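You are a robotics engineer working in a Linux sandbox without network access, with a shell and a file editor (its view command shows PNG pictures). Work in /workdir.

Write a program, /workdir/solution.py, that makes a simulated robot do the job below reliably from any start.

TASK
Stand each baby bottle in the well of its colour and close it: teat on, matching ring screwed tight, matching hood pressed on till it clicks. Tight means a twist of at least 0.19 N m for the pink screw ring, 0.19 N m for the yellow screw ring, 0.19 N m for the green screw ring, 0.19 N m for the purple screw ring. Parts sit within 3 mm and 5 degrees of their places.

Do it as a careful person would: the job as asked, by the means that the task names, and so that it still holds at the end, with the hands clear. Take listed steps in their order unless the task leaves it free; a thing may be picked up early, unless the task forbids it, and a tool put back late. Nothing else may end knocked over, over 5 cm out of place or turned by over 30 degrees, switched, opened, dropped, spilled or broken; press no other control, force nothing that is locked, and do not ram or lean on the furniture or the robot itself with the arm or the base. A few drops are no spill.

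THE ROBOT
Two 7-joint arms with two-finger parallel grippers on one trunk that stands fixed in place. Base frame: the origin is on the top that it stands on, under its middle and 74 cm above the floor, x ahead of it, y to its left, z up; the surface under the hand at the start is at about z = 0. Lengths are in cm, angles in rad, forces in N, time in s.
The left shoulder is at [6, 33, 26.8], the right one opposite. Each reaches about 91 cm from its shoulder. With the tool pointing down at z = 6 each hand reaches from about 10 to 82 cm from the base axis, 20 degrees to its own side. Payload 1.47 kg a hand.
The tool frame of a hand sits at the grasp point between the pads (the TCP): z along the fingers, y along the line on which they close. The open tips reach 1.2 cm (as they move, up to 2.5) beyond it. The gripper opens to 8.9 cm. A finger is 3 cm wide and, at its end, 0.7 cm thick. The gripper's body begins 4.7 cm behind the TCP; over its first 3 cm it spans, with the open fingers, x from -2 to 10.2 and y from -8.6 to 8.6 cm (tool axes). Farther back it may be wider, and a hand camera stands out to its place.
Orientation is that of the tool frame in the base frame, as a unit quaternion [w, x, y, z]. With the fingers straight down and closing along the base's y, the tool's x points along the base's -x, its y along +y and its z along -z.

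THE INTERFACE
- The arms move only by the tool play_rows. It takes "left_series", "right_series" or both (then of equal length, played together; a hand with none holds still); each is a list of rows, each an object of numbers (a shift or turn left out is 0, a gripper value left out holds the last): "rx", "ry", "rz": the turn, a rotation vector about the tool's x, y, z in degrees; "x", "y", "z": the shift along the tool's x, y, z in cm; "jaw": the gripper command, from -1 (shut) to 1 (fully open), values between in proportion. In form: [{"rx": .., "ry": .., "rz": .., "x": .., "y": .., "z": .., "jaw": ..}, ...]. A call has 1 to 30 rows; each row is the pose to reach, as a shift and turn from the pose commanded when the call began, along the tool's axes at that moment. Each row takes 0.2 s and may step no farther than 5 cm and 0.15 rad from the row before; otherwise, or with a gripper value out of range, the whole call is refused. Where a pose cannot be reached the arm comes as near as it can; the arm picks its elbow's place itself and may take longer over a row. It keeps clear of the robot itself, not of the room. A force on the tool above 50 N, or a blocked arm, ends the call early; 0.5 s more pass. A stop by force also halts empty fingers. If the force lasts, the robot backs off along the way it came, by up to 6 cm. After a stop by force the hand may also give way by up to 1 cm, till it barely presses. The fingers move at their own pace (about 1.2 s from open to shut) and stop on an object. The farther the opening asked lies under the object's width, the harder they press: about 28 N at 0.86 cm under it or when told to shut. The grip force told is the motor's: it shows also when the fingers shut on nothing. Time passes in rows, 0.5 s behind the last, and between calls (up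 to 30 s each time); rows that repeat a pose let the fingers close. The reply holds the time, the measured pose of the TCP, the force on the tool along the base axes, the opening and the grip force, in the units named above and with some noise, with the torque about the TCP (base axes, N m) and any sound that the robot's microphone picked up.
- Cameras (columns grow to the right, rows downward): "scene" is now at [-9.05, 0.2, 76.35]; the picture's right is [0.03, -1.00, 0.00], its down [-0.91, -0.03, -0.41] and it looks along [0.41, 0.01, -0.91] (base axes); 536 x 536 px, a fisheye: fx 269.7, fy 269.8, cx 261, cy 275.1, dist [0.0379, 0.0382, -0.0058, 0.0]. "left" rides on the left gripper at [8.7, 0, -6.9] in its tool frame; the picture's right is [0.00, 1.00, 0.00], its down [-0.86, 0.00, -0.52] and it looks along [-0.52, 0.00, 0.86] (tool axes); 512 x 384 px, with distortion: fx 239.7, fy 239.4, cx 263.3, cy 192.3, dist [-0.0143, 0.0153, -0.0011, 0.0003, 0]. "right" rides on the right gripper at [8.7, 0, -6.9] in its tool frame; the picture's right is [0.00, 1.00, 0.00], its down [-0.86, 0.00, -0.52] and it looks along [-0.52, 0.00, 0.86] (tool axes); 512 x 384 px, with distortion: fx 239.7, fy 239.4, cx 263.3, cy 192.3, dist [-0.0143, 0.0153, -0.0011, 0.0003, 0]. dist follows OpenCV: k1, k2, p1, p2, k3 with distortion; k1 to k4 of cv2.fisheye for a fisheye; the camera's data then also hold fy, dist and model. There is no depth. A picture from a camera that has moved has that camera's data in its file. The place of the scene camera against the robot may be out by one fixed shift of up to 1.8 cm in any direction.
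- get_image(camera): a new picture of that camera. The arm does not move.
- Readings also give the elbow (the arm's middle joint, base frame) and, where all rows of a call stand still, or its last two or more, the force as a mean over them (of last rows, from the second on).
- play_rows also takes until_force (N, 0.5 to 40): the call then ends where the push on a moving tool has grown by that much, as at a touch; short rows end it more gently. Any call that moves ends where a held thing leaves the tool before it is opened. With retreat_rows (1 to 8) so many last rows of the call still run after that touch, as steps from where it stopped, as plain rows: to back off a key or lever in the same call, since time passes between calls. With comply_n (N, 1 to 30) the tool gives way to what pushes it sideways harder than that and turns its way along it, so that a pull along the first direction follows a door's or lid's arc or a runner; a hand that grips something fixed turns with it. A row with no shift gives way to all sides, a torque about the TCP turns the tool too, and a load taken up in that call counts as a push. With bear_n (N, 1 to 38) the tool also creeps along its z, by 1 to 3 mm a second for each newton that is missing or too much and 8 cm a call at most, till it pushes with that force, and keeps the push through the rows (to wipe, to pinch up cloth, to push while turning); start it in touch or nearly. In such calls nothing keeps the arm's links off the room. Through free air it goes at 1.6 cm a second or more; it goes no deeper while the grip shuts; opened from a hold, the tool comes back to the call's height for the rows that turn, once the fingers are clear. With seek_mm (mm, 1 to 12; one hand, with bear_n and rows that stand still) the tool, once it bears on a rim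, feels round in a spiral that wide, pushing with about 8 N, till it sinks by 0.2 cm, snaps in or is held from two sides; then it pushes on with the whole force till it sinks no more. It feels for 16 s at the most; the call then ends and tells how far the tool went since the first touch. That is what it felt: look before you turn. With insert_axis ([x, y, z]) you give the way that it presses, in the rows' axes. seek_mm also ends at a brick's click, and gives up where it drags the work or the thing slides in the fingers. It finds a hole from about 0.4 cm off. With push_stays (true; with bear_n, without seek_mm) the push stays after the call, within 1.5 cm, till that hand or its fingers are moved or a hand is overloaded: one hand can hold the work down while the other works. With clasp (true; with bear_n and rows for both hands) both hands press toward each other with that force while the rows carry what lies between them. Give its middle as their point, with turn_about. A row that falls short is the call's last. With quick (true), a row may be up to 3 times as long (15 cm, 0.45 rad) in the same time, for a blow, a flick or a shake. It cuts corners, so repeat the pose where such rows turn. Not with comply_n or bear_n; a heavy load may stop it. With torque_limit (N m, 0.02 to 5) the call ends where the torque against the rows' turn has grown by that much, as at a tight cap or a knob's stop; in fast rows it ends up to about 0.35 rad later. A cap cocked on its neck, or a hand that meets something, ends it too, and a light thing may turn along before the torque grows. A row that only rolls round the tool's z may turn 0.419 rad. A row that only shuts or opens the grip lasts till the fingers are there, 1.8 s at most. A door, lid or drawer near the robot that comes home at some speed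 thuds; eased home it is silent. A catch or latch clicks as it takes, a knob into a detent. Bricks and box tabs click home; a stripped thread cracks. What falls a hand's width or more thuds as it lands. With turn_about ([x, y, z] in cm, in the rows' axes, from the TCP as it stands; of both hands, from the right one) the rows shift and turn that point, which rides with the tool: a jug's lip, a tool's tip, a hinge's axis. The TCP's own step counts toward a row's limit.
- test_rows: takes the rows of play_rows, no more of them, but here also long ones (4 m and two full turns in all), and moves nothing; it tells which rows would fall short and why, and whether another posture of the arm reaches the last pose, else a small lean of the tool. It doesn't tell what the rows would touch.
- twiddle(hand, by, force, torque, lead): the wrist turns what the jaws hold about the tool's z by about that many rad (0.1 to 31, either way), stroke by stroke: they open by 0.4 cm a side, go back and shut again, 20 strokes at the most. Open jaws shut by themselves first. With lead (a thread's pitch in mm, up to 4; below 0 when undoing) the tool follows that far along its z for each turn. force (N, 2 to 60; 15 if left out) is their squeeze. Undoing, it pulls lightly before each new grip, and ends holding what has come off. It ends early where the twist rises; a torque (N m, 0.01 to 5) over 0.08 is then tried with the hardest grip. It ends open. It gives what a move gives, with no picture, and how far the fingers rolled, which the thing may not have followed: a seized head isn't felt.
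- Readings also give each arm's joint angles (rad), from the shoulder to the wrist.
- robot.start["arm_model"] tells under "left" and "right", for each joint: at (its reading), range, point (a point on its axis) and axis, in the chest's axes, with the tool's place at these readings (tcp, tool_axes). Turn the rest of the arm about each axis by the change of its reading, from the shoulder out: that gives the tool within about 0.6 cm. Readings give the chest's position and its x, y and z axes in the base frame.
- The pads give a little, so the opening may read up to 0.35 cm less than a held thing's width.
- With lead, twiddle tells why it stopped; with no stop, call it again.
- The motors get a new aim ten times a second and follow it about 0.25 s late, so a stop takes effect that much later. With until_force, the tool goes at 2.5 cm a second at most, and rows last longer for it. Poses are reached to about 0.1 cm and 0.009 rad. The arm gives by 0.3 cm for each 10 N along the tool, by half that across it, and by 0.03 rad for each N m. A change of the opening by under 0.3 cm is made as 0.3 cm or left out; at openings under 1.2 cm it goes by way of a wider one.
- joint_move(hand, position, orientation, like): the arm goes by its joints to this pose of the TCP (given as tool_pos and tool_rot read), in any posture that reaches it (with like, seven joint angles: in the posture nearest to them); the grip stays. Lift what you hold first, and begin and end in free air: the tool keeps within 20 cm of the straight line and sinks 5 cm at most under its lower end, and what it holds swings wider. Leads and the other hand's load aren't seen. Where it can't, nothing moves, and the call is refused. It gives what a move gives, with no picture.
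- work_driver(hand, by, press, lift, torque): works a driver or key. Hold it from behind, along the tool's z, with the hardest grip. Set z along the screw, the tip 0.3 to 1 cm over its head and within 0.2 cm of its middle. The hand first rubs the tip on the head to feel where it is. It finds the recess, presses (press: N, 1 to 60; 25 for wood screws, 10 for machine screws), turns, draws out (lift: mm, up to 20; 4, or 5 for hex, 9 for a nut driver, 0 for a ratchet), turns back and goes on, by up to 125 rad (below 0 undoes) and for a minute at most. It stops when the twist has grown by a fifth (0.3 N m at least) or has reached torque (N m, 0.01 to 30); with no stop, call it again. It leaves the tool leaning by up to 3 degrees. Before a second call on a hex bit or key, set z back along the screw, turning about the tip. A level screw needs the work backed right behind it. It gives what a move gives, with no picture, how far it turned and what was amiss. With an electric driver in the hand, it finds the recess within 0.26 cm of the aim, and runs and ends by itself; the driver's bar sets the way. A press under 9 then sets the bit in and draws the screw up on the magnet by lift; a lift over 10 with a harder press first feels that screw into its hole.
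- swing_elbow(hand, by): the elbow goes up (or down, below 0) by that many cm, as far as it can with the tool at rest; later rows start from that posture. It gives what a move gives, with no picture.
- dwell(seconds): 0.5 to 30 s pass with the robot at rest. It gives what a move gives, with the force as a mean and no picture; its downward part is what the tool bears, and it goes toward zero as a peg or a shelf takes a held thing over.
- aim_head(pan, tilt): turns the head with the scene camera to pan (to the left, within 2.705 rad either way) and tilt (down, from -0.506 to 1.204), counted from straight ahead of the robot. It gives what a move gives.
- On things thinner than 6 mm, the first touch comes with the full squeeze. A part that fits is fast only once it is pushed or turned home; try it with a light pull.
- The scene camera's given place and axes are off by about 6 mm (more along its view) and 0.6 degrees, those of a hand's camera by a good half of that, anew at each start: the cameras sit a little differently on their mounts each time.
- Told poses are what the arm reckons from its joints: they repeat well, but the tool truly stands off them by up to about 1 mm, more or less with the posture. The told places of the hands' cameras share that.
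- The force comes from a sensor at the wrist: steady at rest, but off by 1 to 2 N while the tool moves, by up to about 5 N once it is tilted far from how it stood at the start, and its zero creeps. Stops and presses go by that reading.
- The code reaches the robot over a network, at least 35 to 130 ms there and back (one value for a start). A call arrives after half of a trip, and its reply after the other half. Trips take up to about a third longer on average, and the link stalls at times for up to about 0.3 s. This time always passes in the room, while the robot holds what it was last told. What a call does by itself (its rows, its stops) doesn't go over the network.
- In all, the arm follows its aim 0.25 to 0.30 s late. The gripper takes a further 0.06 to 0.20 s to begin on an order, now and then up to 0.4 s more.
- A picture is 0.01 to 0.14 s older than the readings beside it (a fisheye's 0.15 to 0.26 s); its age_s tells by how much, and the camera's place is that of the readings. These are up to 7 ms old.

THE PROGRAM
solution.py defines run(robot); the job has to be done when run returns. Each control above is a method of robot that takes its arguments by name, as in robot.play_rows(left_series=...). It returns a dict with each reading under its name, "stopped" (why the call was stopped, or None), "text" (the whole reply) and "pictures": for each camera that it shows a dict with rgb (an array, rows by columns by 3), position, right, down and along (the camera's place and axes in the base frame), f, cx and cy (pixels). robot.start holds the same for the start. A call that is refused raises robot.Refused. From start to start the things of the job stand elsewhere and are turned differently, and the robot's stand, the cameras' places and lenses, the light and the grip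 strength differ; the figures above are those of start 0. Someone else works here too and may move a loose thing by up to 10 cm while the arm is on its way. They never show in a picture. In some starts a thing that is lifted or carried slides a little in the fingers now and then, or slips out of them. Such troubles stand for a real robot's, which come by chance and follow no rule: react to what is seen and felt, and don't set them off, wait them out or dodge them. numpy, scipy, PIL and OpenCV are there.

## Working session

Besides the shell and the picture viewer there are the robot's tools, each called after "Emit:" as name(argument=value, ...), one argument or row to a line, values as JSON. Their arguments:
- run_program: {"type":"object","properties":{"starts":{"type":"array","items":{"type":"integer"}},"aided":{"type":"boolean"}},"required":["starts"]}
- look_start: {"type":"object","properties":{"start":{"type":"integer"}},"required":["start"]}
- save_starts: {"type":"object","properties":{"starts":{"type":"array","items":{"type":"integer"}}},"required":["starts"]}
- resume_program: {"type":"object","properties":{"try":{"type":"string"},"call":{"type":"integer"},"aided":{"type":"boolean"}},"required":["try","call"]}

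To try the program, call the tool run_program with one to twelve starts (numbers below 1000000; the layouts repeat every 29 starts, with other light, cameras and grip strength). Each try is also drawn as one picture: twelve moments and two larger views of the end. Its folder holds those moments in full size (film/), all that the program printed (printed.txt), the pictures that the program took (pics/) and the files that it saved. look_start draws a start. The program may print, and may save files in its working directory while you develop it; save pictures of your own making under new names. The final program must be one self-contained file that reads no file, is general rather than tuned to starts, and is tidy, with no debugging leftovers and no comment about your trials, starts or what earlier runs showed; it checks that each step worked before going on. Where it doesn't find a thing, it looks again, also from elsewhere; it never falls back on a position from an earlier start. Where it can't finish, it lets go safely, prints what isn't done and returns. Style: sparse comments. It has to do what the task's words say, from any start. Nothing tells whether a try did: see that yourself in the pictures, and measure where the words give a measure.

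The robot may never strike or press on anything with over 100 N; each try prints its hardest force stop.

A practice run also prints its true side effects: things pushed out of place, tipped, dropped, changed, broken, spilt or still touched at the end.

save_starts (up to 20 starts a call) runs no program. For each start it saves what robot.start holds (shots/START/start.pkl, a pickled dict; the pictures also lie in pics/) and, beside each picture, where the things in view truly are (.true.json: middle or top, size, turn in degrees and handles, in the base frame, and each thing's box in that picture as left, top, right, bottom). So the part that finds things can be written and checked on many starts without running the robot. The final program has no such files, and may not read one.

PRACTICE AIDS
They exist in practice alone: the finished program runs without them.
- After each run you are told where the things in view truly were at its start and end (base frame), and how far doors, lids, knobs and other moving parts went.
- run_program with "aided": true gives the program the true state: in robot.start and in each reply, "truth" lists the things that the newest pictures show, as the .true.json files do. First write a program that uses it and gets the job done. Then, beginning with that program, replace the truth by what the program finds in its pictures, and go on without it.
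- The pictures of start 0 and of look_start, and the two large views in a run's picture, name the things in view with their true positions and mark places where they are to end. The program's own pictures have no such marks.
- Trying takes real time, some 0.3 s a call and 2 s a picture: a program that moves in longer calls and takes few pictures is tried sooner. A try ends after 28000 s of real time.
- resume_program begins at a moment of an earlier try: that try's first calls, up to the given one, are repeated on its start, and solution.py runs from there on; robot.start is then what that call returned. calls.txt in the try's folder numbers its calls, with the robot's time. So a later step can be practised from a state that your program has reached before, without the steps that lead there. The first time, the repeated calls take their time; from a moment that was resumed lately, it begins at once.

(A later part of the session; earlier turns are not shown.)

```bash
cd /workdir && grep -n -i -E "open\(|truth|pickle|imwrite|imread|np\.save|np\.load|debug|sleep|start [0-9]|trial|TODO" solution.py; echo ---; grep -n "#" solution.py; echo ---; grep -n "print(" solution.py; for d in runs/046_start*; do echo $d $(grep -c done $d/printed.txt) $(grep -c Setback $d/printed.txt); done
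```

```text
---
22:# Outlines as (radius, height above the foot).
29:# How a fallen part can come to rest, as (tilt, height of its foot), and how far up its axis it is then held.
33:SOFT = {"teat": 3.5, "hood": 5.4}  # the width that these have where they are gripped, before they give
40:# How far the fingertips reach past the TCP, by opening.
119:# ---------------------------------------------------------------- pictures
132:        # Table, greys and amber lie on one line of tints; the other colours are told by their distance from it.
205:# ---------------------------------------------------------------- outlines
206:# Each outline is a set of edge points with outward normals square to the line of sight, for many poses at once.
481:# ---------------------------------------------------------------- what is in the way
489:    home: str | None = None  # the colour of the well that it stands in or over
490:    fast: bool = False       # nothing more has to be done to it there
491:    views: tuple = ()        # for a part that may have fallen over, the views that tell how it lies
599:    # Joints 2 to 6 to start from. The first fold keeps joint 3; the others keep joint 5 and reach close to the base.
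649:# ---------------------------------------------------------------- one arm
798:# ---------------------------------------------------------------- choosing how to hold the hand
802:    tips: float       # height of the fingertips above the foot
805:    held: tuple       # the opening read while the part is held
806:    passes_at: float  # height that the foot keeps on the way to its place
807:    aims_at: float    # its height for the last look
808:    rests_at: float   # its height when it has been set down there
809:    leeway: float     # how much higher it may come to rest
810:    slides: float     # how far it may slide in the fingers before it needs a new grip
822:LAID = ("bottle", "teat")  # these only have to be set in place
1048:# ---------------------------------------------------------------- the job
1064:    # ------------------------------------------------------------ getting about
1118:    # ------------------------------------------------------------ looking round
1220:    # ------------------------------------------------------------ keeping track of the parts
1340:    # ------------------------------------------------------------ picking up and setting down
1474:        # A part that is laid down is easiest to stand up next with its top towards the arm.
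1607:            self.room.parts.remove(stack[-1])  # the teat may have come along
1621:    # ------------------------------------------------------------ closing a bottle
1716:    # ------------------------------------------------------------ the whole job
---
1739:            print("Setback:", trouble)
1775:        print("Giving up:", trouble)
1779:        print(f"{colour}: " + ("not done: " + ", ".join(left) if left else "done"))
runs/046_start101 4 0
runs/046_start104 4 0
runs/046_start106 4 0
runs/046_start109 4 0
runs/046_start113 4 2
runs/046_start115 4 0
runs/046_start87 4 0
runs/046_start90 4 0
runs/046_start93 4 0
runs/046_start95 4 0
runs/046_start96 4 0
runs/046_start99 4 0
```

Emit:
run_program(
  starts=[117,118,120,121,123,126,127,129,131,132,134,136],
)

```text
start 117: the program ran to its end; ended at 1082 s after 565 calls; force stops 0; side effects: none; picture: runs/047_start117/film.png
truly, at the start (base frame, cm): pink baby bottle middle [11.1, -10.6, 5.8], turned 98.0 degrees; bottle teat middle [24.4, 36.7, 2.2], turned -26.0 degrees; yellow baby bottle middle [42.1, 45.2, 5.8], turned 25.0 degrees; bottle teat middle [33.7, 23.3, 2.2], turned -136.0 degrees; green baby bottle middle [17.0, 1.1, 5.8], turned -21.0 degrees; bottle teat middle [33.5, -41.6, 2.2], turned 81.0 degrees; purple baby bottle middle [32.6, 34.2, 5.8], turned -133.0 degrees; bottle teat middle [9.7, 15.7, 2.2], turned 38.0 degrees; pink screw ring middle [9.7, -19.6, 0.9], turned 75.0 degrees; pink bottle hood middle [41.1, 10.0, 2.3], turned -151.0 degrees; yellow screw ring middle [36.7, -12.8, 0.9], turned 175.0 degrees; yellow bottle hood middle [28.6, 56.9, 2.3], turned -163.0 degrees; green screw ring middle [42.5, 24.1, 0.9], turned -41.0 degrees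; green bottle hood middle [46.9, -21.3, 2.3], turned -86.0 degrees; purple bottle hood middle [35.2, 0.3, 2.3], turned -167.0 degrees; leaflet middle [59.3, 9.3, 13.3], turned -94.0 degrees
truly, at the end (base frame, cm): pink baby bottle middle [25.0, 23.3, 6.6], turned -29.0 degrees; yellow baby bottle middle [25.1, 14.4, 6.6], turned -167.0 degrees; green baby bottle middle [25.1, 5.6, 6.6], turned -152.0 degrees; purple baby bottle middle [25.0, -3.3, 6.6], turned 39.0 degrees; bottle teat middle [25.1, 5.6, 14.1], turned -70.0 degrees; pink screw ring middle [25.0, 23.3, 12.2], turned 86.0 degrees; pink bottle hood middle [25.0, 23.3, 14.8], turned -144.0 degrees; yellow screw ring middle [25.1, 14.4, 12.1], turned -154.0 degrees; yellow bottle hood middle [25.1, 14.4, 14.8], turned 105.0 degrees; green screw ring middle [25.1, 5.6, 12.1], turned -31.0 degrees; green bottle hood middle [25.1, 5.6, 14.8], turned -34.0 degrees; purple screw ring middle [25.0, -3.3, 12.1], turned 135.0 degrees; purple bottle hood middle [25.0, -3.3, 14.8], turned -145.0 degrees; leaflet middle [59.3, 9.3, 13.3], turned -94.0 degrees
pink: done
yellow: done
green: done
purple: done

start 118: the program ran to its end; ended at 875 s after 524 calls; force stops 0; side effects: none; picture: runs/047_start118/film.png
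truly, at the start (base frame, cm): pink baby bottle middle [36.4, -1.8, 5.8], turned 78.0 degrees; bottle teat middle [40.4, 33.5, 2.2], turned 78.0 degrees; yellow baby bottle middle [50.0, 41.3, 5.8], turned -80.0 degrees; bottle teat middle [47.2, -31.1, 2.2], turned 9.0 degrees; green baby bottle middle [41.6, -18.7, 5.8], turned -105.0 degrees; bottle teat middle [17.7, -0.2, 2.2], turned -152.0 degrees; purple baby bottle middle [38.8, 7.3, 5.8], turned -126.0 degrees; bottle teat middle [39.9, 16.8, 2.2], turned 14.0 degrees; pink screw ring middle [38.4, -51.5, 0.9], turned 161.0 degrees; pink bottle hood middle [17.9, 8.5, 2.3], turned 41.0 degrees; yellow screw ring middle [16.0, -23.4, 0.9], turned 48.0 degrees; yellow bottle hood middle [32.3, 38.7, 2.3], turned -65.0 degrees; green screw ring middle [4.5, 20.2, 0.9], turned 120.0 degrees; green bottle hood middle [20.3, -45.1, 2.3], turned 161.0 degrees; purple screw ring middle [18.2, 28.8, 0.9], turned -62.0 degrees; purple bottle hood middle [40.5, -10.7, 2.3], turned -93.0 degrees
truly, at the end (base frame, cm): pink baby bottle middle [25.0, 13.2, 6.6], turned -58.0 degrees; yellow baby bottle middle [25.0, 4.4, 6.6], turned 90.0 degrees; bottle teat middle [25.2, -13.2, 14.1], turned -84.0 degrees; green baby bottle middle [25.1, -4.4, 6.6], turned 121.0 degrees; bottle teat middle [25.0, -4.4, 14.1], turned 92.0 degrees; purple baby bottle middle [25.1, -13.2, 6.6], turned 71.0 degrees; pink screw ring middle [25.0, 13.2, 12.1], turned -55.0 degrees; pink bottle hood middle [25.0, 13.2, 14.8], turned 84.0 degrees; yellow screw ring middle [25.0, 4.4, 12.2], turned 140.0 degrees; yellow bottle hood middle [25.0, 4.4, 14.8], turned -119.0 degrees; green screw ring middle [25.1, -4.4, 12.1], turned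 -165.0 degrees; green bottle hood middle [25.1, -4.4, 14.8], turned -105.0 degrees; purple screw ring middle [25.1, -13.2, 12.1], turned -67.0 degrees; purple bottle hood middle [25.1, -13.2, 14.8], turned -95.0 degrees
pink: done
yellow: done
green: done
purple: done

start 120: the program ran to its end; ended at 999 s after 552 calls; force stops 0; side effects: none; picture: runs/047_start120/film.png
truly, at the start (base frame, cm): pink baby bottle middle [42.9, 5.1, 5.8], turned -95.0 degrees; bottle teat middle [42.8, 60.2, 2.2], turned -124.0 degrees; yellow baby bottle middle [17.8, 19.7, 5.8], turned 134.0 degrees; bottle teat middle [45.6, 24.1, 2.2], turned -173.0 degrees; green baby bottle middle [35.3, -16.0, 5.8], turned -113.0 degrees; bottle teat middle [18.2, -2.6, 2.2], turned 132.0 degrees; purple baby bottle middle [36.7, 41.4, 5.8], turned -57.0 degrees; bottle teat middle [37.3, 19.6, 2.2], turned 177.0 degrees; pink screw ring middle [44.8, -12.9, 0.9], turned 113.0 degrees; yellow screw ring middle [12.4, -13.4, 0.9], turned -151.0 degrees; yellow bottle hood middle [44.7, 51.4, 2.3], turned 26.0 degrees; green screw ring middle [33.4, 55.3, 0.9], turned 7.0 degrees; green bottle hood middle [36.9, -30.5, 2.3], turned 21.0 degrees; purple bottle hood middle [34.8, 1.2, 2.3], turned 177.0 degrees; leaflet middle [61.8, 23.9, 13.3], turned -84.0 degrees
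truly, at the end (base frame, cm): pink baby bottle middle [25.0, 33.4, 6.6], turned -104.0 degrees; yellow baby bottle middle [25.0, 24.4, 6.6], turned 11.0 degrees; green baby bottle middle [25.1, 15.6, 6.6], turned 125.0 degrees; purple baby bottle middle [25.0, 6.8, 6.6], turned 99.0 degrees; bottle teat middle [25.2, 15.5, 14.1], turned 34.0 degrees; pink screw ring middle [25.0, 33.4, 12.2], turned -137.0 degrees; pink bottle hood middle [25.0, 33.4, 14.8], turned 101.0 degrees; yellow screw ring middle [25.0, 24.4, 12.1], turned -53.0 degrees; yellow bottle hood middle [25.0, 24.4, 14.8], turned -25.0 degrees; green screw ring middle [25.1, 15.6, 12.1], turned -14.0 degrees; green bottle hood middle [25.1, 15.6, 14.8], turned 79.0 degrees; purple screw ring middle [25.0, 6.8, 12.1], turned 66.0 degrees; purple bottle hood middle [25.0, 6.8, 14.8], turned -164.0 degrees
pink: done
yellow: done
green: done
purple: done

start 121: the program ran to its end; ended at 882 s after 508 calls; force stops 0; side effects: none; picture: runs/047_start121/film.png
truly, at the start (base frame, cm): pink baby bottle middle [42.5, -11.0, 5.8], turned 154.0 degrees; bottle teat middle [35.5, 0.7, 2.2], turned -25.0 degrees; yellow baby bottle middle [16.0, 26.0, 5.8], turned 92.0 degrees; bottle teat middle [24.9, -21.9, 2.2], turned 179.0 degrees; green baby bottle middle [55.6, -28.6, 5.8], turned 91.0 degrees; bottle teat middle [28.7, -47.2, 2.2], turned 21.0 degrees; purple baby bottle middle [40.1, 24.1, 5.8], turned 11.0 degrees; bottle teat middle [32.0, 20.1, 2.2], turned 169.0 degrees; pink screw ring middle [42.3, -33.4, 0.9], turned 126.0 degrees; pink bottle hood middle [43.8, 4.6, 2.3], turned 90.0 degrees; yellow screw ring middle [19.4, -34.7, 0.9], turned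 8.0 degrees; yellow bottle hood middle [34.6, 36.5, 2.3], turned 13.0 degrees; green screw ring middle [8.7, -13.1, 0.9], turned 127.0 degrees; green bottle hood middle [30.0, -35.6, 2.3], turned -104.0 degrees; purple screw ring middle [17.9, 36.0, 0.9], turned -112.0 degrees; purple bottle hood middle [33.9, -20.3, 2.3], turned -159.0 degrees
truly, at the end (base frame, cm): pink baby bottle middle [25.0, 13.3, 6.6], turned 37.0 degrees; yellow baby bottle middle [25.1, 4.5, 6.6], turned -52.0 degrees; bottle teat middle [25.0, -4.4, 14.1], turned 58.0 degrees; green baby bottle middle [25.0, -4.4, 6.6], turned -19.0 degrees; purple baby bottle middle [25.1, -13.3, 6.6], turned -164.0 degrees; pink screw ring middle [25.0, 13.3, 12.1], turned -109.0 degrees; pink bottle hood middle [25.0, 13.3, 14.8], turned 79.0 degrees; yellow screw ring middle [25.1, 4.5, 12.1], turned 161.0 degrees; yellow bottle hood middle [25.1, 4.5, 14.8], turned -46.0 degrees; green screw ring middle [25.0, -4.4, 12.1], turned 156.0 degrees; green bottle hood middle [25.0, -4.4, 14.8], turned -44.0 degrees; purple screw ring middle [25.1, -13.3, 12.1], turned -147.0 degrees; purple bottle hood middle [25.1, -13.3, 14.8], turned -131.0 degrees; leaflet middle [59.9, 1.5, 13.3], turned -86.0 degrees
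pink: done
yellow: done
green: done
purple: done

start 123: the program ran to its end; ended at 867 s after 506 calls; force stops 0; side effects: none; picture: runs/047_start123/film.png
truly, at the start (base frame, cm): pink baby bottle middle [36.9, 26.0, 5.8], turned -99.0 degrees; bottle teat middle [47.7, 61.5, 2.2], turned -114.0 degrees; bottle teat middle [34.7, -18.9, 2.2], turned 70.0 degrees; green baby bottle middle [23.6, -16.8, 5.8], turned 109.0 degrees; bottle teat middle [37.1, -9.3, 2.2], turned 137.0 degrees; purple baby bottle middle [33.0, 6.4, 5.8], turned -148.0 degrees; bottle teat middle [11.3, 22.9, 2.2], turned 116.0 degrees; pink screw ring middle [44.2, -22.2, 0.9], turned 169.0 degrees; pink bottle hood middle [31.8, 47.0, 2.3], turned 64.0 degrees; yellow screw ring middle [21.3, -6.7, 0.9], turned 142.0 degrees; yellow bottle hood middle [46.0, 50.1, 2.3], turned 150.0 degrees; green screw ring middle [38.0, 34.0, 0.9], turned 102.0 degrees; green bottle hood middle [11.7, -23.3, 2.3], turned -128.0 degrees; purple bottle hood middle [43.6, 4.3, 2.3], turned -107.0 degrees; leaflet middle [61.0, 20.5, 13.3], turned -92.0 degrees
truly, at the end (base frame, cm): pink baby bottle middle [25.2, 33.3, 6.6], turned 167.0 degrees; yellow baby bottle middle [25.1, 24.3, 6.6], turned 39.0 degrees; green baby bottle middle [25.2, 15.5, 6.6], turned 14.0 degrees; bottle teat middle [25.2, 15.5, 14.1], turned 13.0 degrees; purple baby bottle middle [25.1, 6.7, 6.6], turned 75.0 degrees; pink screw ring middle [25.2, 33.3, 12.1], turned -55.0 degrees; pink bottle hood middle [25.2, 33.3, 14.8], turned 36.0 degrees; yellow screw ring middle [25.1, 24.3, 12.2], turned -117.0 degrees; yellow bottle hood middle [25.1, 24.3, 14.8], turned 93.0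 degrees; green screw ring middle [25.2, 15.5, 12.1], turned 102.0 degrees; green bottle hood middle [25.2, 15.5, 14.8], turned -135.0 degrees; purple screw ring middle [25.1, 6.7, 12.1], turned 75.0 degrees; purple bottle hood middle [25.1, 6.7, 14.8], turned -96.0 degrees
pink: done
yellow: done
green: done
purple: done

start 126: the program ran to its end; ended at 841 s after 507 calls; force stops 0; side effects: none; picture: runs/047_start126/film.png
truly, at the start (base frame, cm): pink baby bottle middle [37.2, -16.8, 5.8], turned 65.0 degrees; bottle teat middle [18.9, 23.4, 2.2], turned -68.0 degrees; yellow baby bottle middle [43.6, 17.3, 5.8], turned 71.0 degrees; bottle teat middle [34.5, 3.2, 2.2], turned -17.0 degrees; green baby bottle middle [17.5, -33.8, 5.8], turned 92.0 degrees; bottle teat middle [28.3, -24.3, 2.2], turned 103.0 degrees; purple baby bottle middle [42.1, -7.9, 5.8], turned -166.0 degrees; bottle teat middle [46.1, -16.8, 2.2], turned -25.0 degrees; pink screw ring middle [49.1, -31.8, 0.9], turned 91.0 degrees; pink bottle hood middle [14.9, 7.0, 2.3], turned -152.0 degrees; yellow screw ring middle [39.7, -26.6, 0.9], turned 168.0 degrees; yellow bottle hood middle [44.8, 26.8, 2.3], turned 157.0 degrees; green screw ring middle [43.1, 8.3, 0.9], turned -10.0 degrees; green bottle hood middle [11.4, -16.3, 2.3], turned -102.0 degrees; purple screw ring middle [23.6, 31.0, 0.9], turned 4.0 degrees; leaflet middle [60.6, -4.8, 13.3], turned -89.0 degrees
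truly, at the end (base frame, cm): pink baby bottle middle [25.1, 13.2, 6.6], turned -50.0 degrees; yellow baby bottle middle [25.1, 4.4, 6.6], turned -79.0 degrees; green baby bottle middle [24.9, -4.3, 6.6], turned -70.0 degrees; purple baby bottle middle [25.1, -13.3, 6.6], turned 72.0 degrees; bottle teat middle [24.9, -4.3, 14.1], turned -147.0 degrees; pink screw ring middle [25.1, 13.2, 12.1], turned -132.0 degrees; pink bottle hood middle [25.1, 13.2, 14.8], turned -108.0 degrees; yellow screw ring middle [25.1, 4.4, 12.1], turned -92.0 degrees; yellow bottle hood middle [25.1, 4.4, 14.8], turned 109.0 degrees; green screw ring middle [24.9, -4.3, 12.1], turned 36.0 degrees; green bottle hood middle [24.9, -4.3, 14.8], turned -108.0 degrees; purple screw ring middle [25.1, -13.3, 12.2], turned 7.0 degrees; purple bottle hood middle [25.1, -13.3, 14.8], turned 26.0 degrees; leaflet middle [60.6, -4.8, 13.3], turned -89.0 degrees
pink: done
yellow: done
green: done
purple: done

start 127: the program ran to its end; ended at 1356 s after 710 calls; force stops 0; side effects: none; picture: runs/047_start127/film.png
truly, at the start (base frame, cm): pink baby bottle middle [12.9, 7.4, 5.8], turned -119.0 degrees; bottle teat middle [29.0, 70.4, 2.2], turned 155.0 degrees; yellow baby bottle middle [8.8, 66.1, 5.8], turned 55.0 degrees; bottle teat middle [33.5, 43.6, 2.2], turned 157.0 degrees; green baby bottle middle [37.3, -2.1, 5.8], turned -81.0 degrees; bottle teat middle [43.7, 15.8, 2.2], turned 90.0 degrees; purple baby bottle middle [37.9, 51.4, 5.8], turned -179.0 degrees; bottle teat middle [34.5, 28.0, 2.2], turned -27.0 degrees; pink screw ring middle [39.9, -10.6, 0.9], turned -103.0 degrees; pink bottle hood middle [42.8, 35.2, 2.3], turned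 -25.0 degrees; yellow screw ring middle [25.2, -15.4, 0.9], turned 36.0 degrees; yellow bottle hood middle [5.7, 49.5, 2.3], turned -55.0 degrees; green screw ring middle [48.1, 62.8, 0.9], turned -40.0 degrees; green bottle hood middle [24.1, 0.9, 2.3], turned -91.0 degrees; purple screw ring middle [28.3, 57.8, 0.9], turned -39.0 degrees; purple bottle hood middle [46.7, 9.2, 2.3], turned -92.0 degrees
truly, at the end (base frame, cm): pink baby bottle middle [25.1, 43.3, 6.6], turned -141.0 degrees; yellow baby bottle middle [25.1, 34.4, 6.6], turned 176.0 degrees; green baby bottle middle [25.1, 25.5, 6.6], turned -108.0 degrees; purple baby bottle middle [25.2, 16.7, 6.6], turned -15.0 degrees; pink screw ring middle [25.1, 43.3, 12.1], turned 31.0 degrees; pink bottle hood middle [25.1, 43.3, 14.8], turned -35.0 degrees; yellow screw ring middle [25.1, 34.4, 12.2], turned 161.0 degrees; yellow bottle hood middle [25.1, 34.4, 14.8], turned 165.0 degrees; green screw ring middle [25.1, 25.5, 12.2], turned -13.0 degrees; green bottle hood middle [25.1, 25.5, 14.8], turned -51.0 degrees; purple screw ring middle [25.2, 16.7, 12.1], turned -74.0 degrees; purple bottle hood middle [25.2, 16.7, 14.8], turned -93.0 degrees
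Setback: the yellow hood is not in its place
Setback: the yellow hood is not where it was
pink: done
yellow: done
green: done
purple: done

start 129: the program ran to its end; ended at 907 s after 522 calls; force stops 1, the hardest at 50 N; side effects: none; picture: runs/047_start129/film.png
truly, at the start (base frame, cm): pink baby bottle middle [37.5, 12.2, 5.8], turned 27.0 degrees; bottle teat middle [39.8, 41.1, 2.2], turned -10.0 degrees; yellow baby bottle middle [42.3, 29.8, 5.8], turned -158.0 degrees; bottle teat middle [39.2, -12.4, 2.2], turned -139.0 degrees; green baby bottle middle [30.1, -16.8, 5.8], turned 56.0 degrees; bottle teat middle [32.2, -7.8, 2.2], turned -100.0 degrees; purple baby bottle middle [32.0, 26.2, 5.8], turned -108.0 degrees; bottle teat middle [31.1, 33.3, 2.2], turned 92.0 degrees; pink screw ring middle [42.6, -42.0, 0.9], turned -141.0 degrees; pink bottle hood middle [6.7, 21.6, 2.3], turned -138.0 degrees; yellow screw ring middle [23.2, -27.0, 0.9], turned -170.0 degrees; yellow bottle hood middle [51.4, 44.6, 2.3], turned 48.0 degrees; green screw ring middle [41.5, -1.2, 0.9], turned 89.0 degrees; green bottle hood middle [44.2, -24.1, 2.3], turned -21.0 degrees; purple bottle hood middle [17.8, -14.7, 2.3], turned 74.0 degrees; leaflet middle [62.5, 11.6, 13.3], turned -93.0 degrees
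truly, at the end (base frame, cm): pink baby bottle middle [25.0, 23.2, 6.6], turned -56.0 degrees; yellow baby bottle middle [25.1, 14.4, 6.6], turned 45.0 degrees; green baby bottle middle [25.1, 5.4, 6.6], turned -75.0 degrees; purple baby bottle middle [25.1, -3.3, 6.6], turned 52.0 degrees; pink screw ring middle [25.0, 23.2, 12.1], turned 27.0 degrees; pink bottle hood middle [25.0, 23.2, 14.8], turned -86.0 degrees; yellow screw ring middle [25.1, 14.4, 12.1], turned -78.0 degrees; yellow bottle hood middle [25.1, 14.4, 14.8], turned -15.0 degrees; green screw ring middle [25.1, 5.4, 12.1], turned 148.0 degrees; green bottle hood middle [25.1, 5.4, 14.8], turned 34.0 degrees; purple screw ring middle [25.1, -3.3, 12.2], turned -86.0 degrees; purple bottle hood middle [25.1, -3.3, 14.8], turned 106.0 degrees
pink: done
yellow: done
green: done
purple: done

start 131: the program ran to its end; ended at 939 s after 577 calls; force stops 0; side effects: none; picture: runs/047_start131/film.png
truly, at the start (base frame, cm): pink baby bottle middle [28.9, -9.5, 5.8], turned -149.0 degrees; bottle teat middle [43.5, 52.8, 2.2], turned 63.0 degrees; yellow baby bottle middle [13.2, 65.5, 5.8], turned 105.0 degrees; bottle teat middle [15.6, 28.7, 2.2], turned -33.0 degrees; green baby bottle middle [10.4, 11.4, 5.8], turned 146.0 degrees; bottle teat middle [43.9, -10.2, 2.2], turned 123.0 degrees; purple baby bottle middle [29.4, 56.8, 5.8], turned -107.0 degrees; bottle teat middle [43.5, 36.0, 2.2], turned -2.0 degrees; pink screw ring middle [38.7, 27.8, 0.9], turned 124.0 degrees; yellow screw ring middle [17.3, 0.1, 0.9], turned -60.0 degrees; yellow bottle hood middle [46.2, 71.1, 2.3], turned -46.0 degrees; green screw ring middle [16.2, 20.3, 0.9],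 turned -85.0 degrees; green bottle hood middle [36.5, 17.5, 2.3], turned 42.0 degrees; purple screw ring middle [35.5, 46.2, 0.9], turned -20.0 degrees; purple bottle hood middle [42.0, 5.7, 2.3], turned 178.0 degrees; leaflet middle [61.8, 39.7, 13.3], turned -96.0 degrees
truly, at the end (base frame, cm): pink baby bottle middle [25.0, 43.2, 6.6], turned 171.0 degrees; yellow baby bottle middle [25.1, 34.5, 6.6], turned -144.0 degrees; green baby bottle middle [25.1, 25.6, 6.6], turned 65.0 degrees; purple baby bottle middle [25.1, 16.7, 6.6], turned 42.0 degrees; pink screw ring middle [25.0, 43.2, 12.1], turned -147.0 degrees; pink bottle hood middle [25.0, 43.2, 14.8], turned 105.0 degrees; yellow screw ring middle [25.1, 34.5, 12.1], turned 71.0 degrees; yellow bottle hood middle [25.1, 34.5, 14.8], turned -86.0 degrees; green screw ring middle [25.1, 25.6, 12.2], turned -14.0 degrees; green bottle hood middle [25.1, 25.6, 14.8], turned 45.0 degrees; purple screw ring middle [25.1, 16.7, 12.1], turned -37.0 degrees; purple bottle hood middle [25.1, 16.7, 14.8], turned 178.0 degrees
pink: done
yellow: done
green: done
purple: done

start 132: the program ran to its end; ended at 869 s after 513 calls; force stops 0; side effects: none; picture: runs/047_start132/film.png
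truly, at the start (base frame, cm): pink baby bottle middle [18.0, 10.5, 5.8], turned -10.0 degrees; bottle teat middle [43.6, 35.3, 2.2], turned 134.0 degrees; yellow baby bottle middle [16.3, 25.0, 5.8], turned 14.0 degrees; bottle teat middle [46.3, -6.5, 2.2], turned 4.0 degrees; green baby bottle middle [42.1, 5.8, 5.8], turned -79.0 degrees; bottle teat middle [26.1, -13.4, 2.2], turned -85.0 degrees; purple baby bottle middle [40.8, 54.8, 5.8], turned 67.0 degrees; bottle teat middle [42.3, 17.1, 2.2], turned 149.0 degrees; pink screw ring middle [36.5, -8.7, 0.9], turned -140.0 degrees; pink bottle hood middle [34.8, 25.2, 2.3], turned -177.0 degrees; yellow screw ring middle [37.9, -20.3, 0.9], turned 173.0 degrees; green screw ring middle [34.6, 45.7, 0.9], turned 45.0 degrees; green bottle hood middle [26.3, -30.5, 2.3], turned -135.0 degrees; purple screw ring middle [20.4, 58.4, 0.9], turned -149.0 degrees; purple bottle hood middle [12.4, -10.1, 2.3], turned -27.0 degrees; leaflet middle [60.5, 24.1, 13.3], turned -84.0 degrees
truly, at the end (base frame, cm): pink baby bottle middle [24.9, 33.3, 6.6], turned -79.0 degrees; yellow baby bottle middle [25.0, 24.4, 6.6], turned -115.0 degrees; green baby bottle middle [24.9, 15.6, 6.6], turned 133.0 degrees; purple baby bottle middle [25.2, 6.7, 6.6], turned -168.0 degrees; pink screw ring middle [24.9, 33.3, 12.1], turned -30.0 degrees; pink bottle hood middle [24.9, 33.3, 14.8], turned -156.0 degrees; yellow screw ring middle [25.0, 24.4, 12.1], turned -104.0 degrees; yellow bottle hood middle [25.0, 24.4, 14.8], turned -106.0 degrees; green screw ring middle [24.9, 15.6, 12.1], turned 23.0 degrees; green bottle hood middle [24.9, 15.6, 14.8], turned -104.0 degrees; purple screw ring middle [25.2, 6.7,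 12.1], turned 137.0 degrees; purple bottle hood middle [25.2, 6.7, 14.8], turned -19.0 degrees
pink: done
yellow: done
green: done
purple: done

start 134: the program ran to its end; ended at 938 s after 551 calls; force stops 0; side effects: none; picture: runs/047_start134/film.png
truly, at the start (base frame, cm): pink baby bottle middle [44.8, -5.7, 5.8], turned -159.0 degrees; bottle teat middle [44.6, 31.2, 2.2], turned 102.0 degrees; bottle teat middle [15.7, 7.2, 2.2], turned 160.0 degrees; green baby bottle middle [27.0, -12.2, 5.8], turned -151.0 degrees; bottle teat middle [32.0, -2.6, 2.2], turned -14.0 degrees; purple baby bottle middle [42.5, 46.6, 5.8], turned -170.0 degrees; bottle teat middle [46.3, 16.9, 2.2], turned 82.0 degrees; pink screw ring middle [43.5, 6.7, 0.9], turned 53.0 degrees; pink bottle hood middle [33.1, 38.6, 2.3], turned 87.0 degrees; yellow screw ring middle [17.0, -20.3, 0.9], turned 40.0 degrees; yellow bottle hood middle [31.3, 50.9, 2.3], turned -65.0 degrees; green screw ring middle [34.6, 16.3, 0.9], turned 165.0 degrees; green bottle hood middle [38.8, -19.5, 2.3], turned -115.0 degrees; purple bottle hood middle [36.5, 27.4, 2.3], turned 17.0 degrees; leaflet middle [62.3, 13.0, 13.3], turned -84.0 degrees
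truly, at the end (base frame, cm): pink baby bottle middle [25.2, 33.3, 6.6], turned -167.0 degrees; yellow baby bottle middle [25.1, 24.4, 6.6], turned -151.0 degrees; green baby bottle middle [25.1, 15.5, 6.6], turned 95.0 degrees; purple baby bottle middle [25.1, 6.7, 6.6], turned -13.0 degrees; pink screw ring middle [25.2, 33.3, 12.1], turned 145.0 degrees; pink bottle hood middle [25.2, 33.3, 14.8], turned 81.0 degrees; yellow screw ring middle [25.1, 24.4, 12.1], turned 1.0 degrees; yellow bottle hood middle [25.1, 24.4, 14.8], turned -127.0 degrees; green screw ring middle [25.1, 15.5, 12.2], turned -157.0 degrees; green bottle hood middle [25.1, 15.5, 14.8], turned -101.0 degrees; purple screw ring middle [25.1, 6.7, 12.1], turned 52.0 degrees; purple bottle hood middle [25.1, 6.7, 14.8], turned -24.0 degrees
Setback: the teat is not where it was
pink: done
yellow: done
green: done
purple: done

start 136: the program ran to its end; ended at 931 s after 536 calls; force stops 0; side effects: none; picture: runs/047_start136/film.png
truly, at the start (base frame, cm): pink baby bottle middle [35.0, 15.0, 5.8], turned -102.0 degrees; yellow baby bottle middle [29.3, 42.0, 5.8], turned 130.0 degrees; bottle teat middle [32.4, -1.1, 2.2], turned 8.0 degrees; green baby bottle middle [39.9, 4.6, 5.8], turned 112.0 degrees; bottle teat middle [14.8, -15.7, 2.2], turned -58.0 degrees; purple baby bottle middle [41.6, 45.1, 5.8], turned -82.0 degrees; bottle teat middle [14.9, 19.9, 2.2], turned -86.0 degrees; pink screw ring middle [32.6, -12.8, 0.9], turned -49.0 degrees; yellow screw ring middle [29.2, -26.7, 0.9], turned -25.0 degrees; yellow bottle hood middle [43.7, 59.3, 2.3], turned 120.0 degrees; green screw ring middle [34.4, 27.9, 0.9], turned 102.0 degrees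; green bottle hood middle [41.2, -26.0, 2.3], turned 111.0 degrees; purple screw ring middle [17.7, 37.2, 0.9], turned -7.0 degrees; purple bottle hood middle [43.1, 27.0, 2.3], turned -92.0 degrees; leaflet middle [62.9, 14.5, 13.3], turned -95.0 degrees
truly, at the end (base frame, cm): pink baby bottle middle [25.0, 33.2, 6.6], turned 149.0 degrees; yellow baby bottle middle [25.1, 24.3, 6.6], turned -54.0 degrees; green baby bottle middle [25.1, 15.6, 6.6], turned -19.0 degrees; purple baby bottle middle [25.1, 6.7, 6.6], turned 71.0 degrees; pink screw ring middle [25.0, 33.2, 12.1], turned 53.0 degrees; pink bottle hood middle [25.0, 33.2, 14.8], turned -13.0 degrees; yellow screw ring middle [25.1, 24.3, 12.1], turned 66.0 degrees; yellow bottle hood middle [25.1, 24.3, 14.8], turned 60.0 degrees; green screw ring middle [25.1, 15.6, 12.1], turned 121.0 degrees; green bottle hood middle [25.1, 15.6, 14.8], turned 166.0 degrees; purple screw ring middle [25.1, 6.7, 12.1], turned 36.0 degrees; purple bottle hood middle [25.1, 6.7, 14.8], turned -133.0 degrees
pink: done
yellow: done
green: done
purple: done
```

View /workdir/runs/047_start127/film.png

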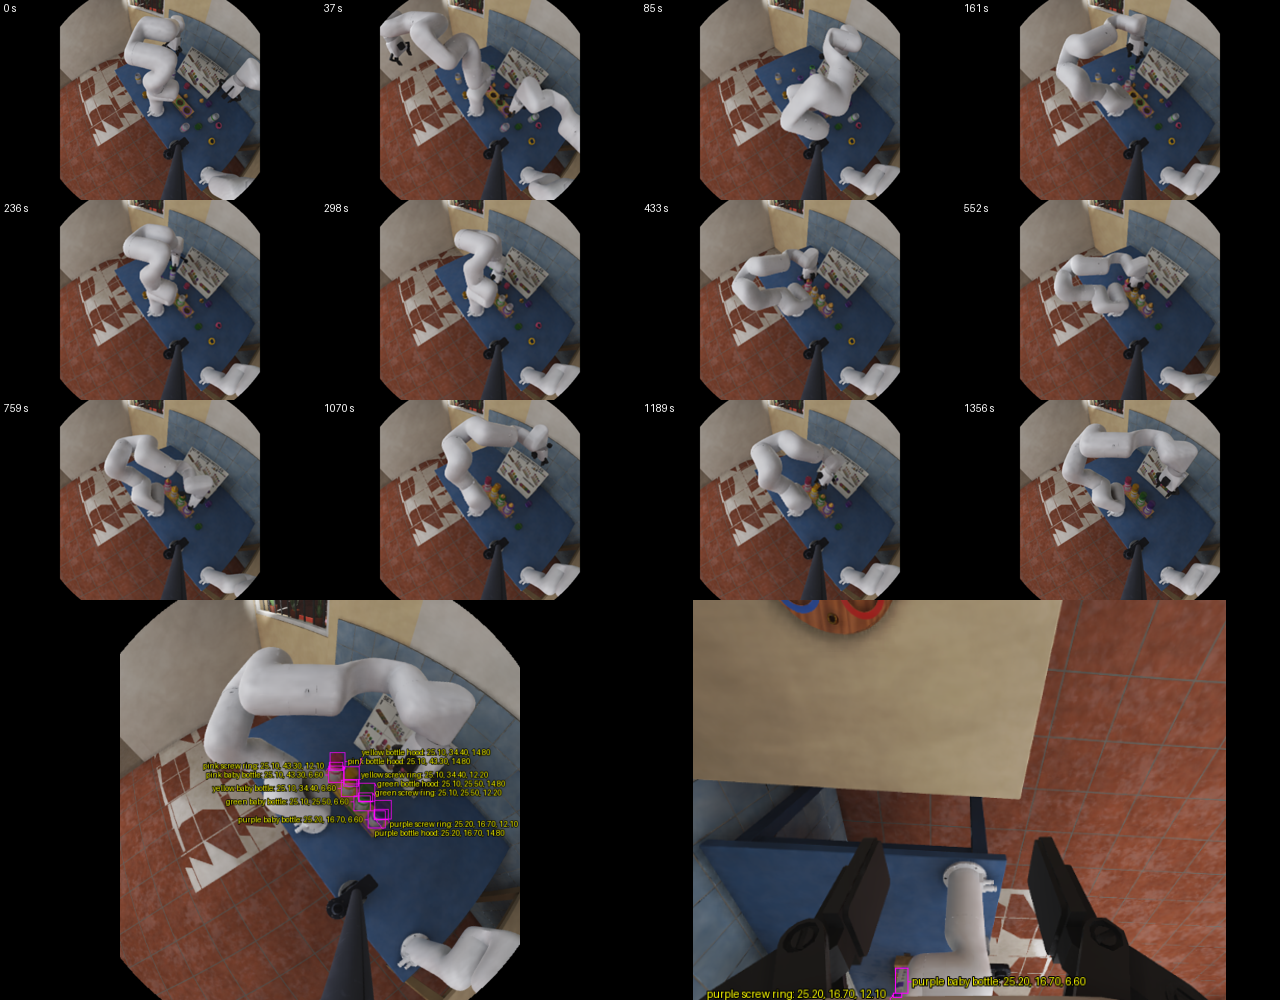

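```bash
cd /workdir && cat mont.py; ls runs/047_start127/pics | grep png | wc -l; ls runs/047_start127/pics | grep png | tail -70 | tr '\n' ' '; echo; sed -n '540,710p' runs/047_start127/calls.txt | awk '{printf "%s:%s:%s ", $1,$2,substr($4,1,5)}'; echo; grep -v -E "^[0-9]+ [0-9.]+ s [a-z_]+$" runs/047_start129/calls.txt | head; sed -n 1283,1340p solution.py
```

```text
import cv2,sys,numpy as np
def mont(files,out,cols,scale=1,crop=None):
    ims=[]
    for f in files:
        im=cv2.imread(f) if isinstance(f,str) else f
        if crop: im=im[crop[1]:crop[3],crop[0]:crop[2]]
        im=cv2.resize(im,None,fx=scale,fy=scale,interpolation=cv2.INTER_CUBIC if scale>1 else cv2.INTER_AREA)
        if isinstance(f,str): cv2.putText(im,f[-28:],(3,12),0,0.4,(0,255,255),1)
        ims.append(im)
    h=max(i.shape[0] for i in ims);w=max(i.shape[1] for i in ims)
    rows=(len(ims)+cols-1)//cols
    M=np.zeros((rows*h,cols*w,3),np.uint8)
    for k,i in enumerate(ims): M[k//cols*h:k//cols*h+i.shape[0],k%cols*w:k%cols*w+i.shape[1]]=i
    cv2.imwrite(out,M)
if __name__=='__main__':
    mont(sys.argv[4:],sys.argv[1],int(sys.argv[2]),float(sys.argv[3]))
176
550_left.png 552_left.png 554_left.png 557_right.png 559_right.png 561_right.png 563_right.png 565_right.png 567_right.png 570_left.png 572_left.png 574_left.png 577_left.png 579_left.png 581_left.png 583_left.png 586_right.png 588_right.png 590_right.png 592_right.png 598_right.png 600_right.png 605_right.png 607_right.png 609_right.png 612_left.png 614_left.png 616_left.png 618_left.png 621_left.png 623_left.png 625_left.png 628_right.png 630_right.png 632_right.png 634_right.png 636_right.png 638_right.png 640_right.png 644_left.png 646_left.png 648_left.png 652_left.png 655_left.png 658_left.png 661_left.png 665_left.png 667_left.png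 671_left.png 684_left.png 686_left.png 688_left.png 691_right.png 693_right.png 695_right.png 701_left.png 704_left.png 708_left.png 711_left.png 717_left.png 722_left.png 725_left.png 729_left.png 732_left.png 739_left.png 744_left.png 747_left.png 751_left.png 754_left.png 760_left.png 
540:975.3:get_i 541:976.8:joint 542:976.9:get_i 543:978.6:joint 544:978.6:get_i 545:981.0:joint 546:981.0:get_i 547:1014.2:joint 548:1017.0:joint 549:1017.0:test_ 550:1018.4:play_ 551:1018.5:get_i 552:1023.9:play_ 553:1023.9:get_i 554:1024.9:play_ 555:1026.3:play_ 556:1027.6:play_ 557:1031.3:joint 558:1031.3:get_i 559:1033.3:joint 560:1033.3:get_i 561:1035.3:joint 562:1035.3:get_i 563:1037.7:joint 564:1042.2:joint 565:1042.2:get_i 566:1044.2:joint 567:1044.2:get_i 568:1047.0:joint 569:1047.0:get_i 570:1067.2:joint 571:1067.2:get_i 572:1069.6:joint 573:1069.6:get_i 574:1071.3:joint 575:1071.3:get_i 576:1073.1:joint 577:1073.1:get_i 578:1075.8:joint 579:1079.1:joint 580:1079.2:get_i 581:1080.9:joint 582:1080.9:get_i 583:1083.2:joint 584:1083.3:get_i 585:1085.0:joint 586:1085.1:get_i 587:1118.5:joint 588:1118.5:get_i 589:1120.5:joint 590:1120.5:get_i 591:1122.5:joint 592:1122.5:get_i 593:1124.7:joint 594:1128.2:joint 595:1128.2:get_i 596:1130.2:joint 597:1130.2:get_i 598:1132.2:joint 599:1132.3:get_i 600:1165.7:joint 601:1165.8:test_ 602:1167.3:play_ 603:1167.3:get_i 604:1167.4:test_ 605:1170.6:play_ 606:1170.6:get_i 607:1170.7:test_ 608:1173.8:play_ 609:1173.9:get_i 610:1174.0:test_ 611:1177.1:play_ 612:1177.2:get_i 613:1183.7:joint 614:1183.8:test_ 615:1185.1:play_ 616:1185.2:get_i 617:1186.2:play_ 618:1186.2:get_i 619:1189.0:play_ 620:1190.6:play_ 621:1190.7:get_i 622:1192.4:play_ 623:1193.7:play_ 624:1196.1:joint 625:1196.1:test_ 626:1197.5:play_ 627:1204.1:play_ 628:1204.8:play_ 629:1206.9:play_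 630:1208.3:play_ 631:1210.2:play_ 632:1211.4:play_ 633:1214.2:joint 634:1214.2:get_i 635:1216.2:joint 636:1216.2:get_i 637:1218.2:joint 638:1218.2:get_i 639:1220.5:joint 640:1224.4:joint 641:1224.4:get_i 642:1226.4:joint 643:1226.4:get_i 644:1228.4:joint 645:1228.4:get_i 646:1248.7:joint 647:1252.2:joint 648:1252.2:test_ 649:1254.4:play_ 650:1254.4:get_i 651:1256.5:play_ 652:1262.2:play_ 653:1262.3:get_i 654:1263.7:play_ 655:1266.1:play_ 656:1267.7:play_ 657:1267.7:get_i 658:1267.8:test_ 659:1272.6:play_ 660:1272.6:get_i 661:1273.4:play_ 662:1278.2:play_ 663:1282.3:play_ 664:1283.7:play_ 665:1284.8:play_ 666:1284.9:get_i 667:1286.7:play_ 668:1289.3:joint 669:1289.3:test_ 670:1291.5:play_ 671:1291.5:get_i 672:1292.3:play_ 673:1298.1:play_ 674:1298.1:get_i 675:1298.9:play_ 676:1301.3:play_ 677:1302.9:play_ 678:1302.9:get_i 679:1303.0:test_ 680:1306.6:play_ 681:1306.6:get_i 682:1307.4:play_ 683:1311.8:play_ 684:1316.2:play_ 685:1318.4:play_ 686:1319.5:play_ 687:1319.6:get_i 688:1321.5:play_ 689:1323.9:joint 690:1323.9:test_ 691:1326.1:play_ 692:1326.1:get_i 693:1326.9:play_ 694:1332.5:play_ 695:1332.5:get_i 696:1333.4:play_ 697:1335.8:play_ 698:1337.4:play_ 699:1337.4:get_i 700:1337.5:test_ 701:1340.9:play_ 702:1340.9:get_i 703:1341.7:play_ 704:1346.1:play_ 705:1350.5:play_ 706:1352.8:play_ 707:1353.9:play_ 708:1354.0:get_i 709:1355.0:play_ 710:1356.2:play_ 
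        part.foot, part.axis = pose
        return still and np.linalg.norm(part.spot - spot) < 1.0 and part.axis @ axis > 0.97

    def inspect(self, view, resting=False):
        """Finds how the part lies in the hand, also where it has slid."""
        grasp = self.grasp
        arm, pose = grasp.arm, grasp.pose
        across, pinch = arm.frame[:, 1], arm.place + arm.frame[:, 2] * 1.5
        ahead = np.cross(UP, across)
        squash = np.eye(3) - np.outer(across, across) * max(1 - arm.width / SOFT.get(pose.kind, 1.0), 0)
        if pose.kind != "bottle":
            alike = [part for part in self.room.parts if part is not grasp.part and tone(part.colour) == tone(pose.colour)]
            view = view.without(*(part.shell() for part in alike))
            view = view.without(self.room.rack_shell()) if tone(pose.colour) == "amber" else view
        if resting:
            shifts, pivots = [0.3 * ahead, 0.05 * across], ()
        elif pose.kind == "bottle":
            shifts, pivots = [0.2 * ahead, 0.05 * across, 0.4 * UP], 0.06 * across
        else:
            shifts, pivots = [0.1 * ahead, 0.05 * across, 0.2 * UP], 0.03 * across

        def fitted(down=0.0, forward=0.0, angle=0.0):
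            spin, slide = turn(across * angle), ahead * forward - UP * down
            return fit([view], pose.kind, pose.colour, pinch + spin @ (pose.foot - pinch) + slide, spin @ pose.axis,
                       shifts, pivots, pinch + slide, squash, clear_foot=True)

        foot, axis, quality = fitted()
        if quality < 0.6 and not resting:
            slid = [fitted(down, forward, angle) for down in (0, 0.7, 1.4)
                    for forward, angle in ((0, 0), (0.7, 0), (-0.7, 0), (0, 0.15), (0, -0.15))]
            best = max(slid, key=lambda result: result[2])
            foot, axis, quality = best if best[2] > max(quality + 0.15, 0.65) else (foot, axis, quality)
        if quality > 0.35:
            grasp.foot, grasp.axis = (foot - arm.place) @ arm.frame, axis @ arm.frame

    def sight_seat(self, arm, view, colour):
        """Corrects the place of the well, or of the bottle or teat that stands there."""
        count = len(self.stack(colour))
        for kind in ("well",) if count == 0 else ("bottle", "teat") if count == 2 else ("bottle",):
            start = self.seat(arm, kind, colour) if count else arm.wells[colour]
            foot, _, quality = fit([view], kind, None if kind == "teat" else colour, start, UP, 0.1 * LEVEL)
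            if quality > (0.55 if kind == "teat" else 0.35) and np.linalg.norm((foot - arm.wells[colour])[:2]) < 0.6:
                self.play[colour] = (foot - arm.wells[colour]) * [1, 1, 0]

    def confirm(self, arm, part):
        """Makes sure that the part, now let go, stands in its place."""
        for look in (arm.look, lambda: self.look_from_aside(arm)):
            view = look()
            self.sight_seat(arm, view, part.home)
            part.foot = np.r_[self.seat(arm, part.kind, part.home)[:2], part.foot[2]]
            _, axis, quality = fit([view], part.kind, part.colour, part.foot, UP, 0.2 * LEVEL, 0.1 * LEVEL)
            if quality > (0.25 if part.kind == "bottle" else 0.3) and axis[2] > 0.95:
                return
        for doubtful in self.stack(part.home) if part.kind == "teat" else [part]:
            self.room.parts.remove(doubtful)
        raise Setback(f"the {part} is not in its place")

    # ------------------------------------------------------------ picking up and setting down
```

```bash
cd /workdir && sed -n '470,548p' runs/047_start127/calls.txt | awk '{printf "%s:%s:%s ", $1,$2,substr($4,1,5)}'; echo; ls runs/047_start127/pics | grep png | awk -F_ '$1>490 && $1<552' | tr '\n' ' '; P=runs/047_start127/pics; python3 mont.py v/a.png 4 0.62 $(ls $P | grep png | awk -F_ -v p=$P '$1>518 && $1<553 {print p"/"$0}' | tail -12) $P/598_right.png $P/600_right.png $P/665_left.png $P/667_left.png
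```

```text
470:829.5:get_i 471:830.5:play_ 472:834.9:play_ 473:839.1:play_ 474:841.4:play_ 475:842.6:play_ 476:842.6:get_i 477:845.2:play_ 478:848.0:joint 479:848.1:test_ 480:849.6:play_ 481:849.7:get_i 482:850.5:play_ 483:856.3:play_ 484:856.3:get_i 485:857.1:play_ 486:859.5:play_ 487:861.6:play_ 488:861.6:get_i 489:861.8:test_ 490:867.1:play_ 491:867.2:get_i 492:868.0:play_ 493:872.4:play_ 494:876.7:play_ 495:879.0:play_ 496:880.2:play_ 497:880.2:get_i 498:880.3:test_ 499:882.4:play_ 500:882.5:get_i 501:884.0:play_ 502:885.0:play_ 503:886.2:play_ 504:889.2:joint 505:889.3:get_i 506:891.4:joint 507:891.4:get_i 508:893.4:joint 509:893.5:get_i 510:896.4:joint 511:901.9:joint 512:901.9:get_i 513:903.9:joint 514:904.0:get_i 515:905.9:joint 516:906.0:get_i 517:916.5:joint 518:916.5:get_i 519:918.5:joint 520:918.5:get_i 521:920.5:joint 522:920.5:get_i 523:922.9:joint 524:926.0:joint 525:926.0:get_i 526:928.0:joint 527:928.0:get_i 528:930.0:joint 529:930.0:get_i 530:963.4:joint 531:963.4:get_i 532:965.1:joint 533:965.2:get_i 534:967.5:joint 535:967.6:get_i 536:969.9:joint 537:970.0:get_i 538:971.8:joint 539:975.2:joint 540:975.3:get_i 541:976.8:joint 542:976.9:get_i 543:978.6:joint 544:978.6:get_i 545:981.0:joint 546:981.0:get_i 547:1014.2:joint 548:1017.0:joint 
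498_left.png 503_left.png 506_left.png 510_left.png 513_left.png 520_left.png 525_left.png 528_left.png 532_left.png 535_left.png 541_left.png 544_left.png 550_left.png 
```

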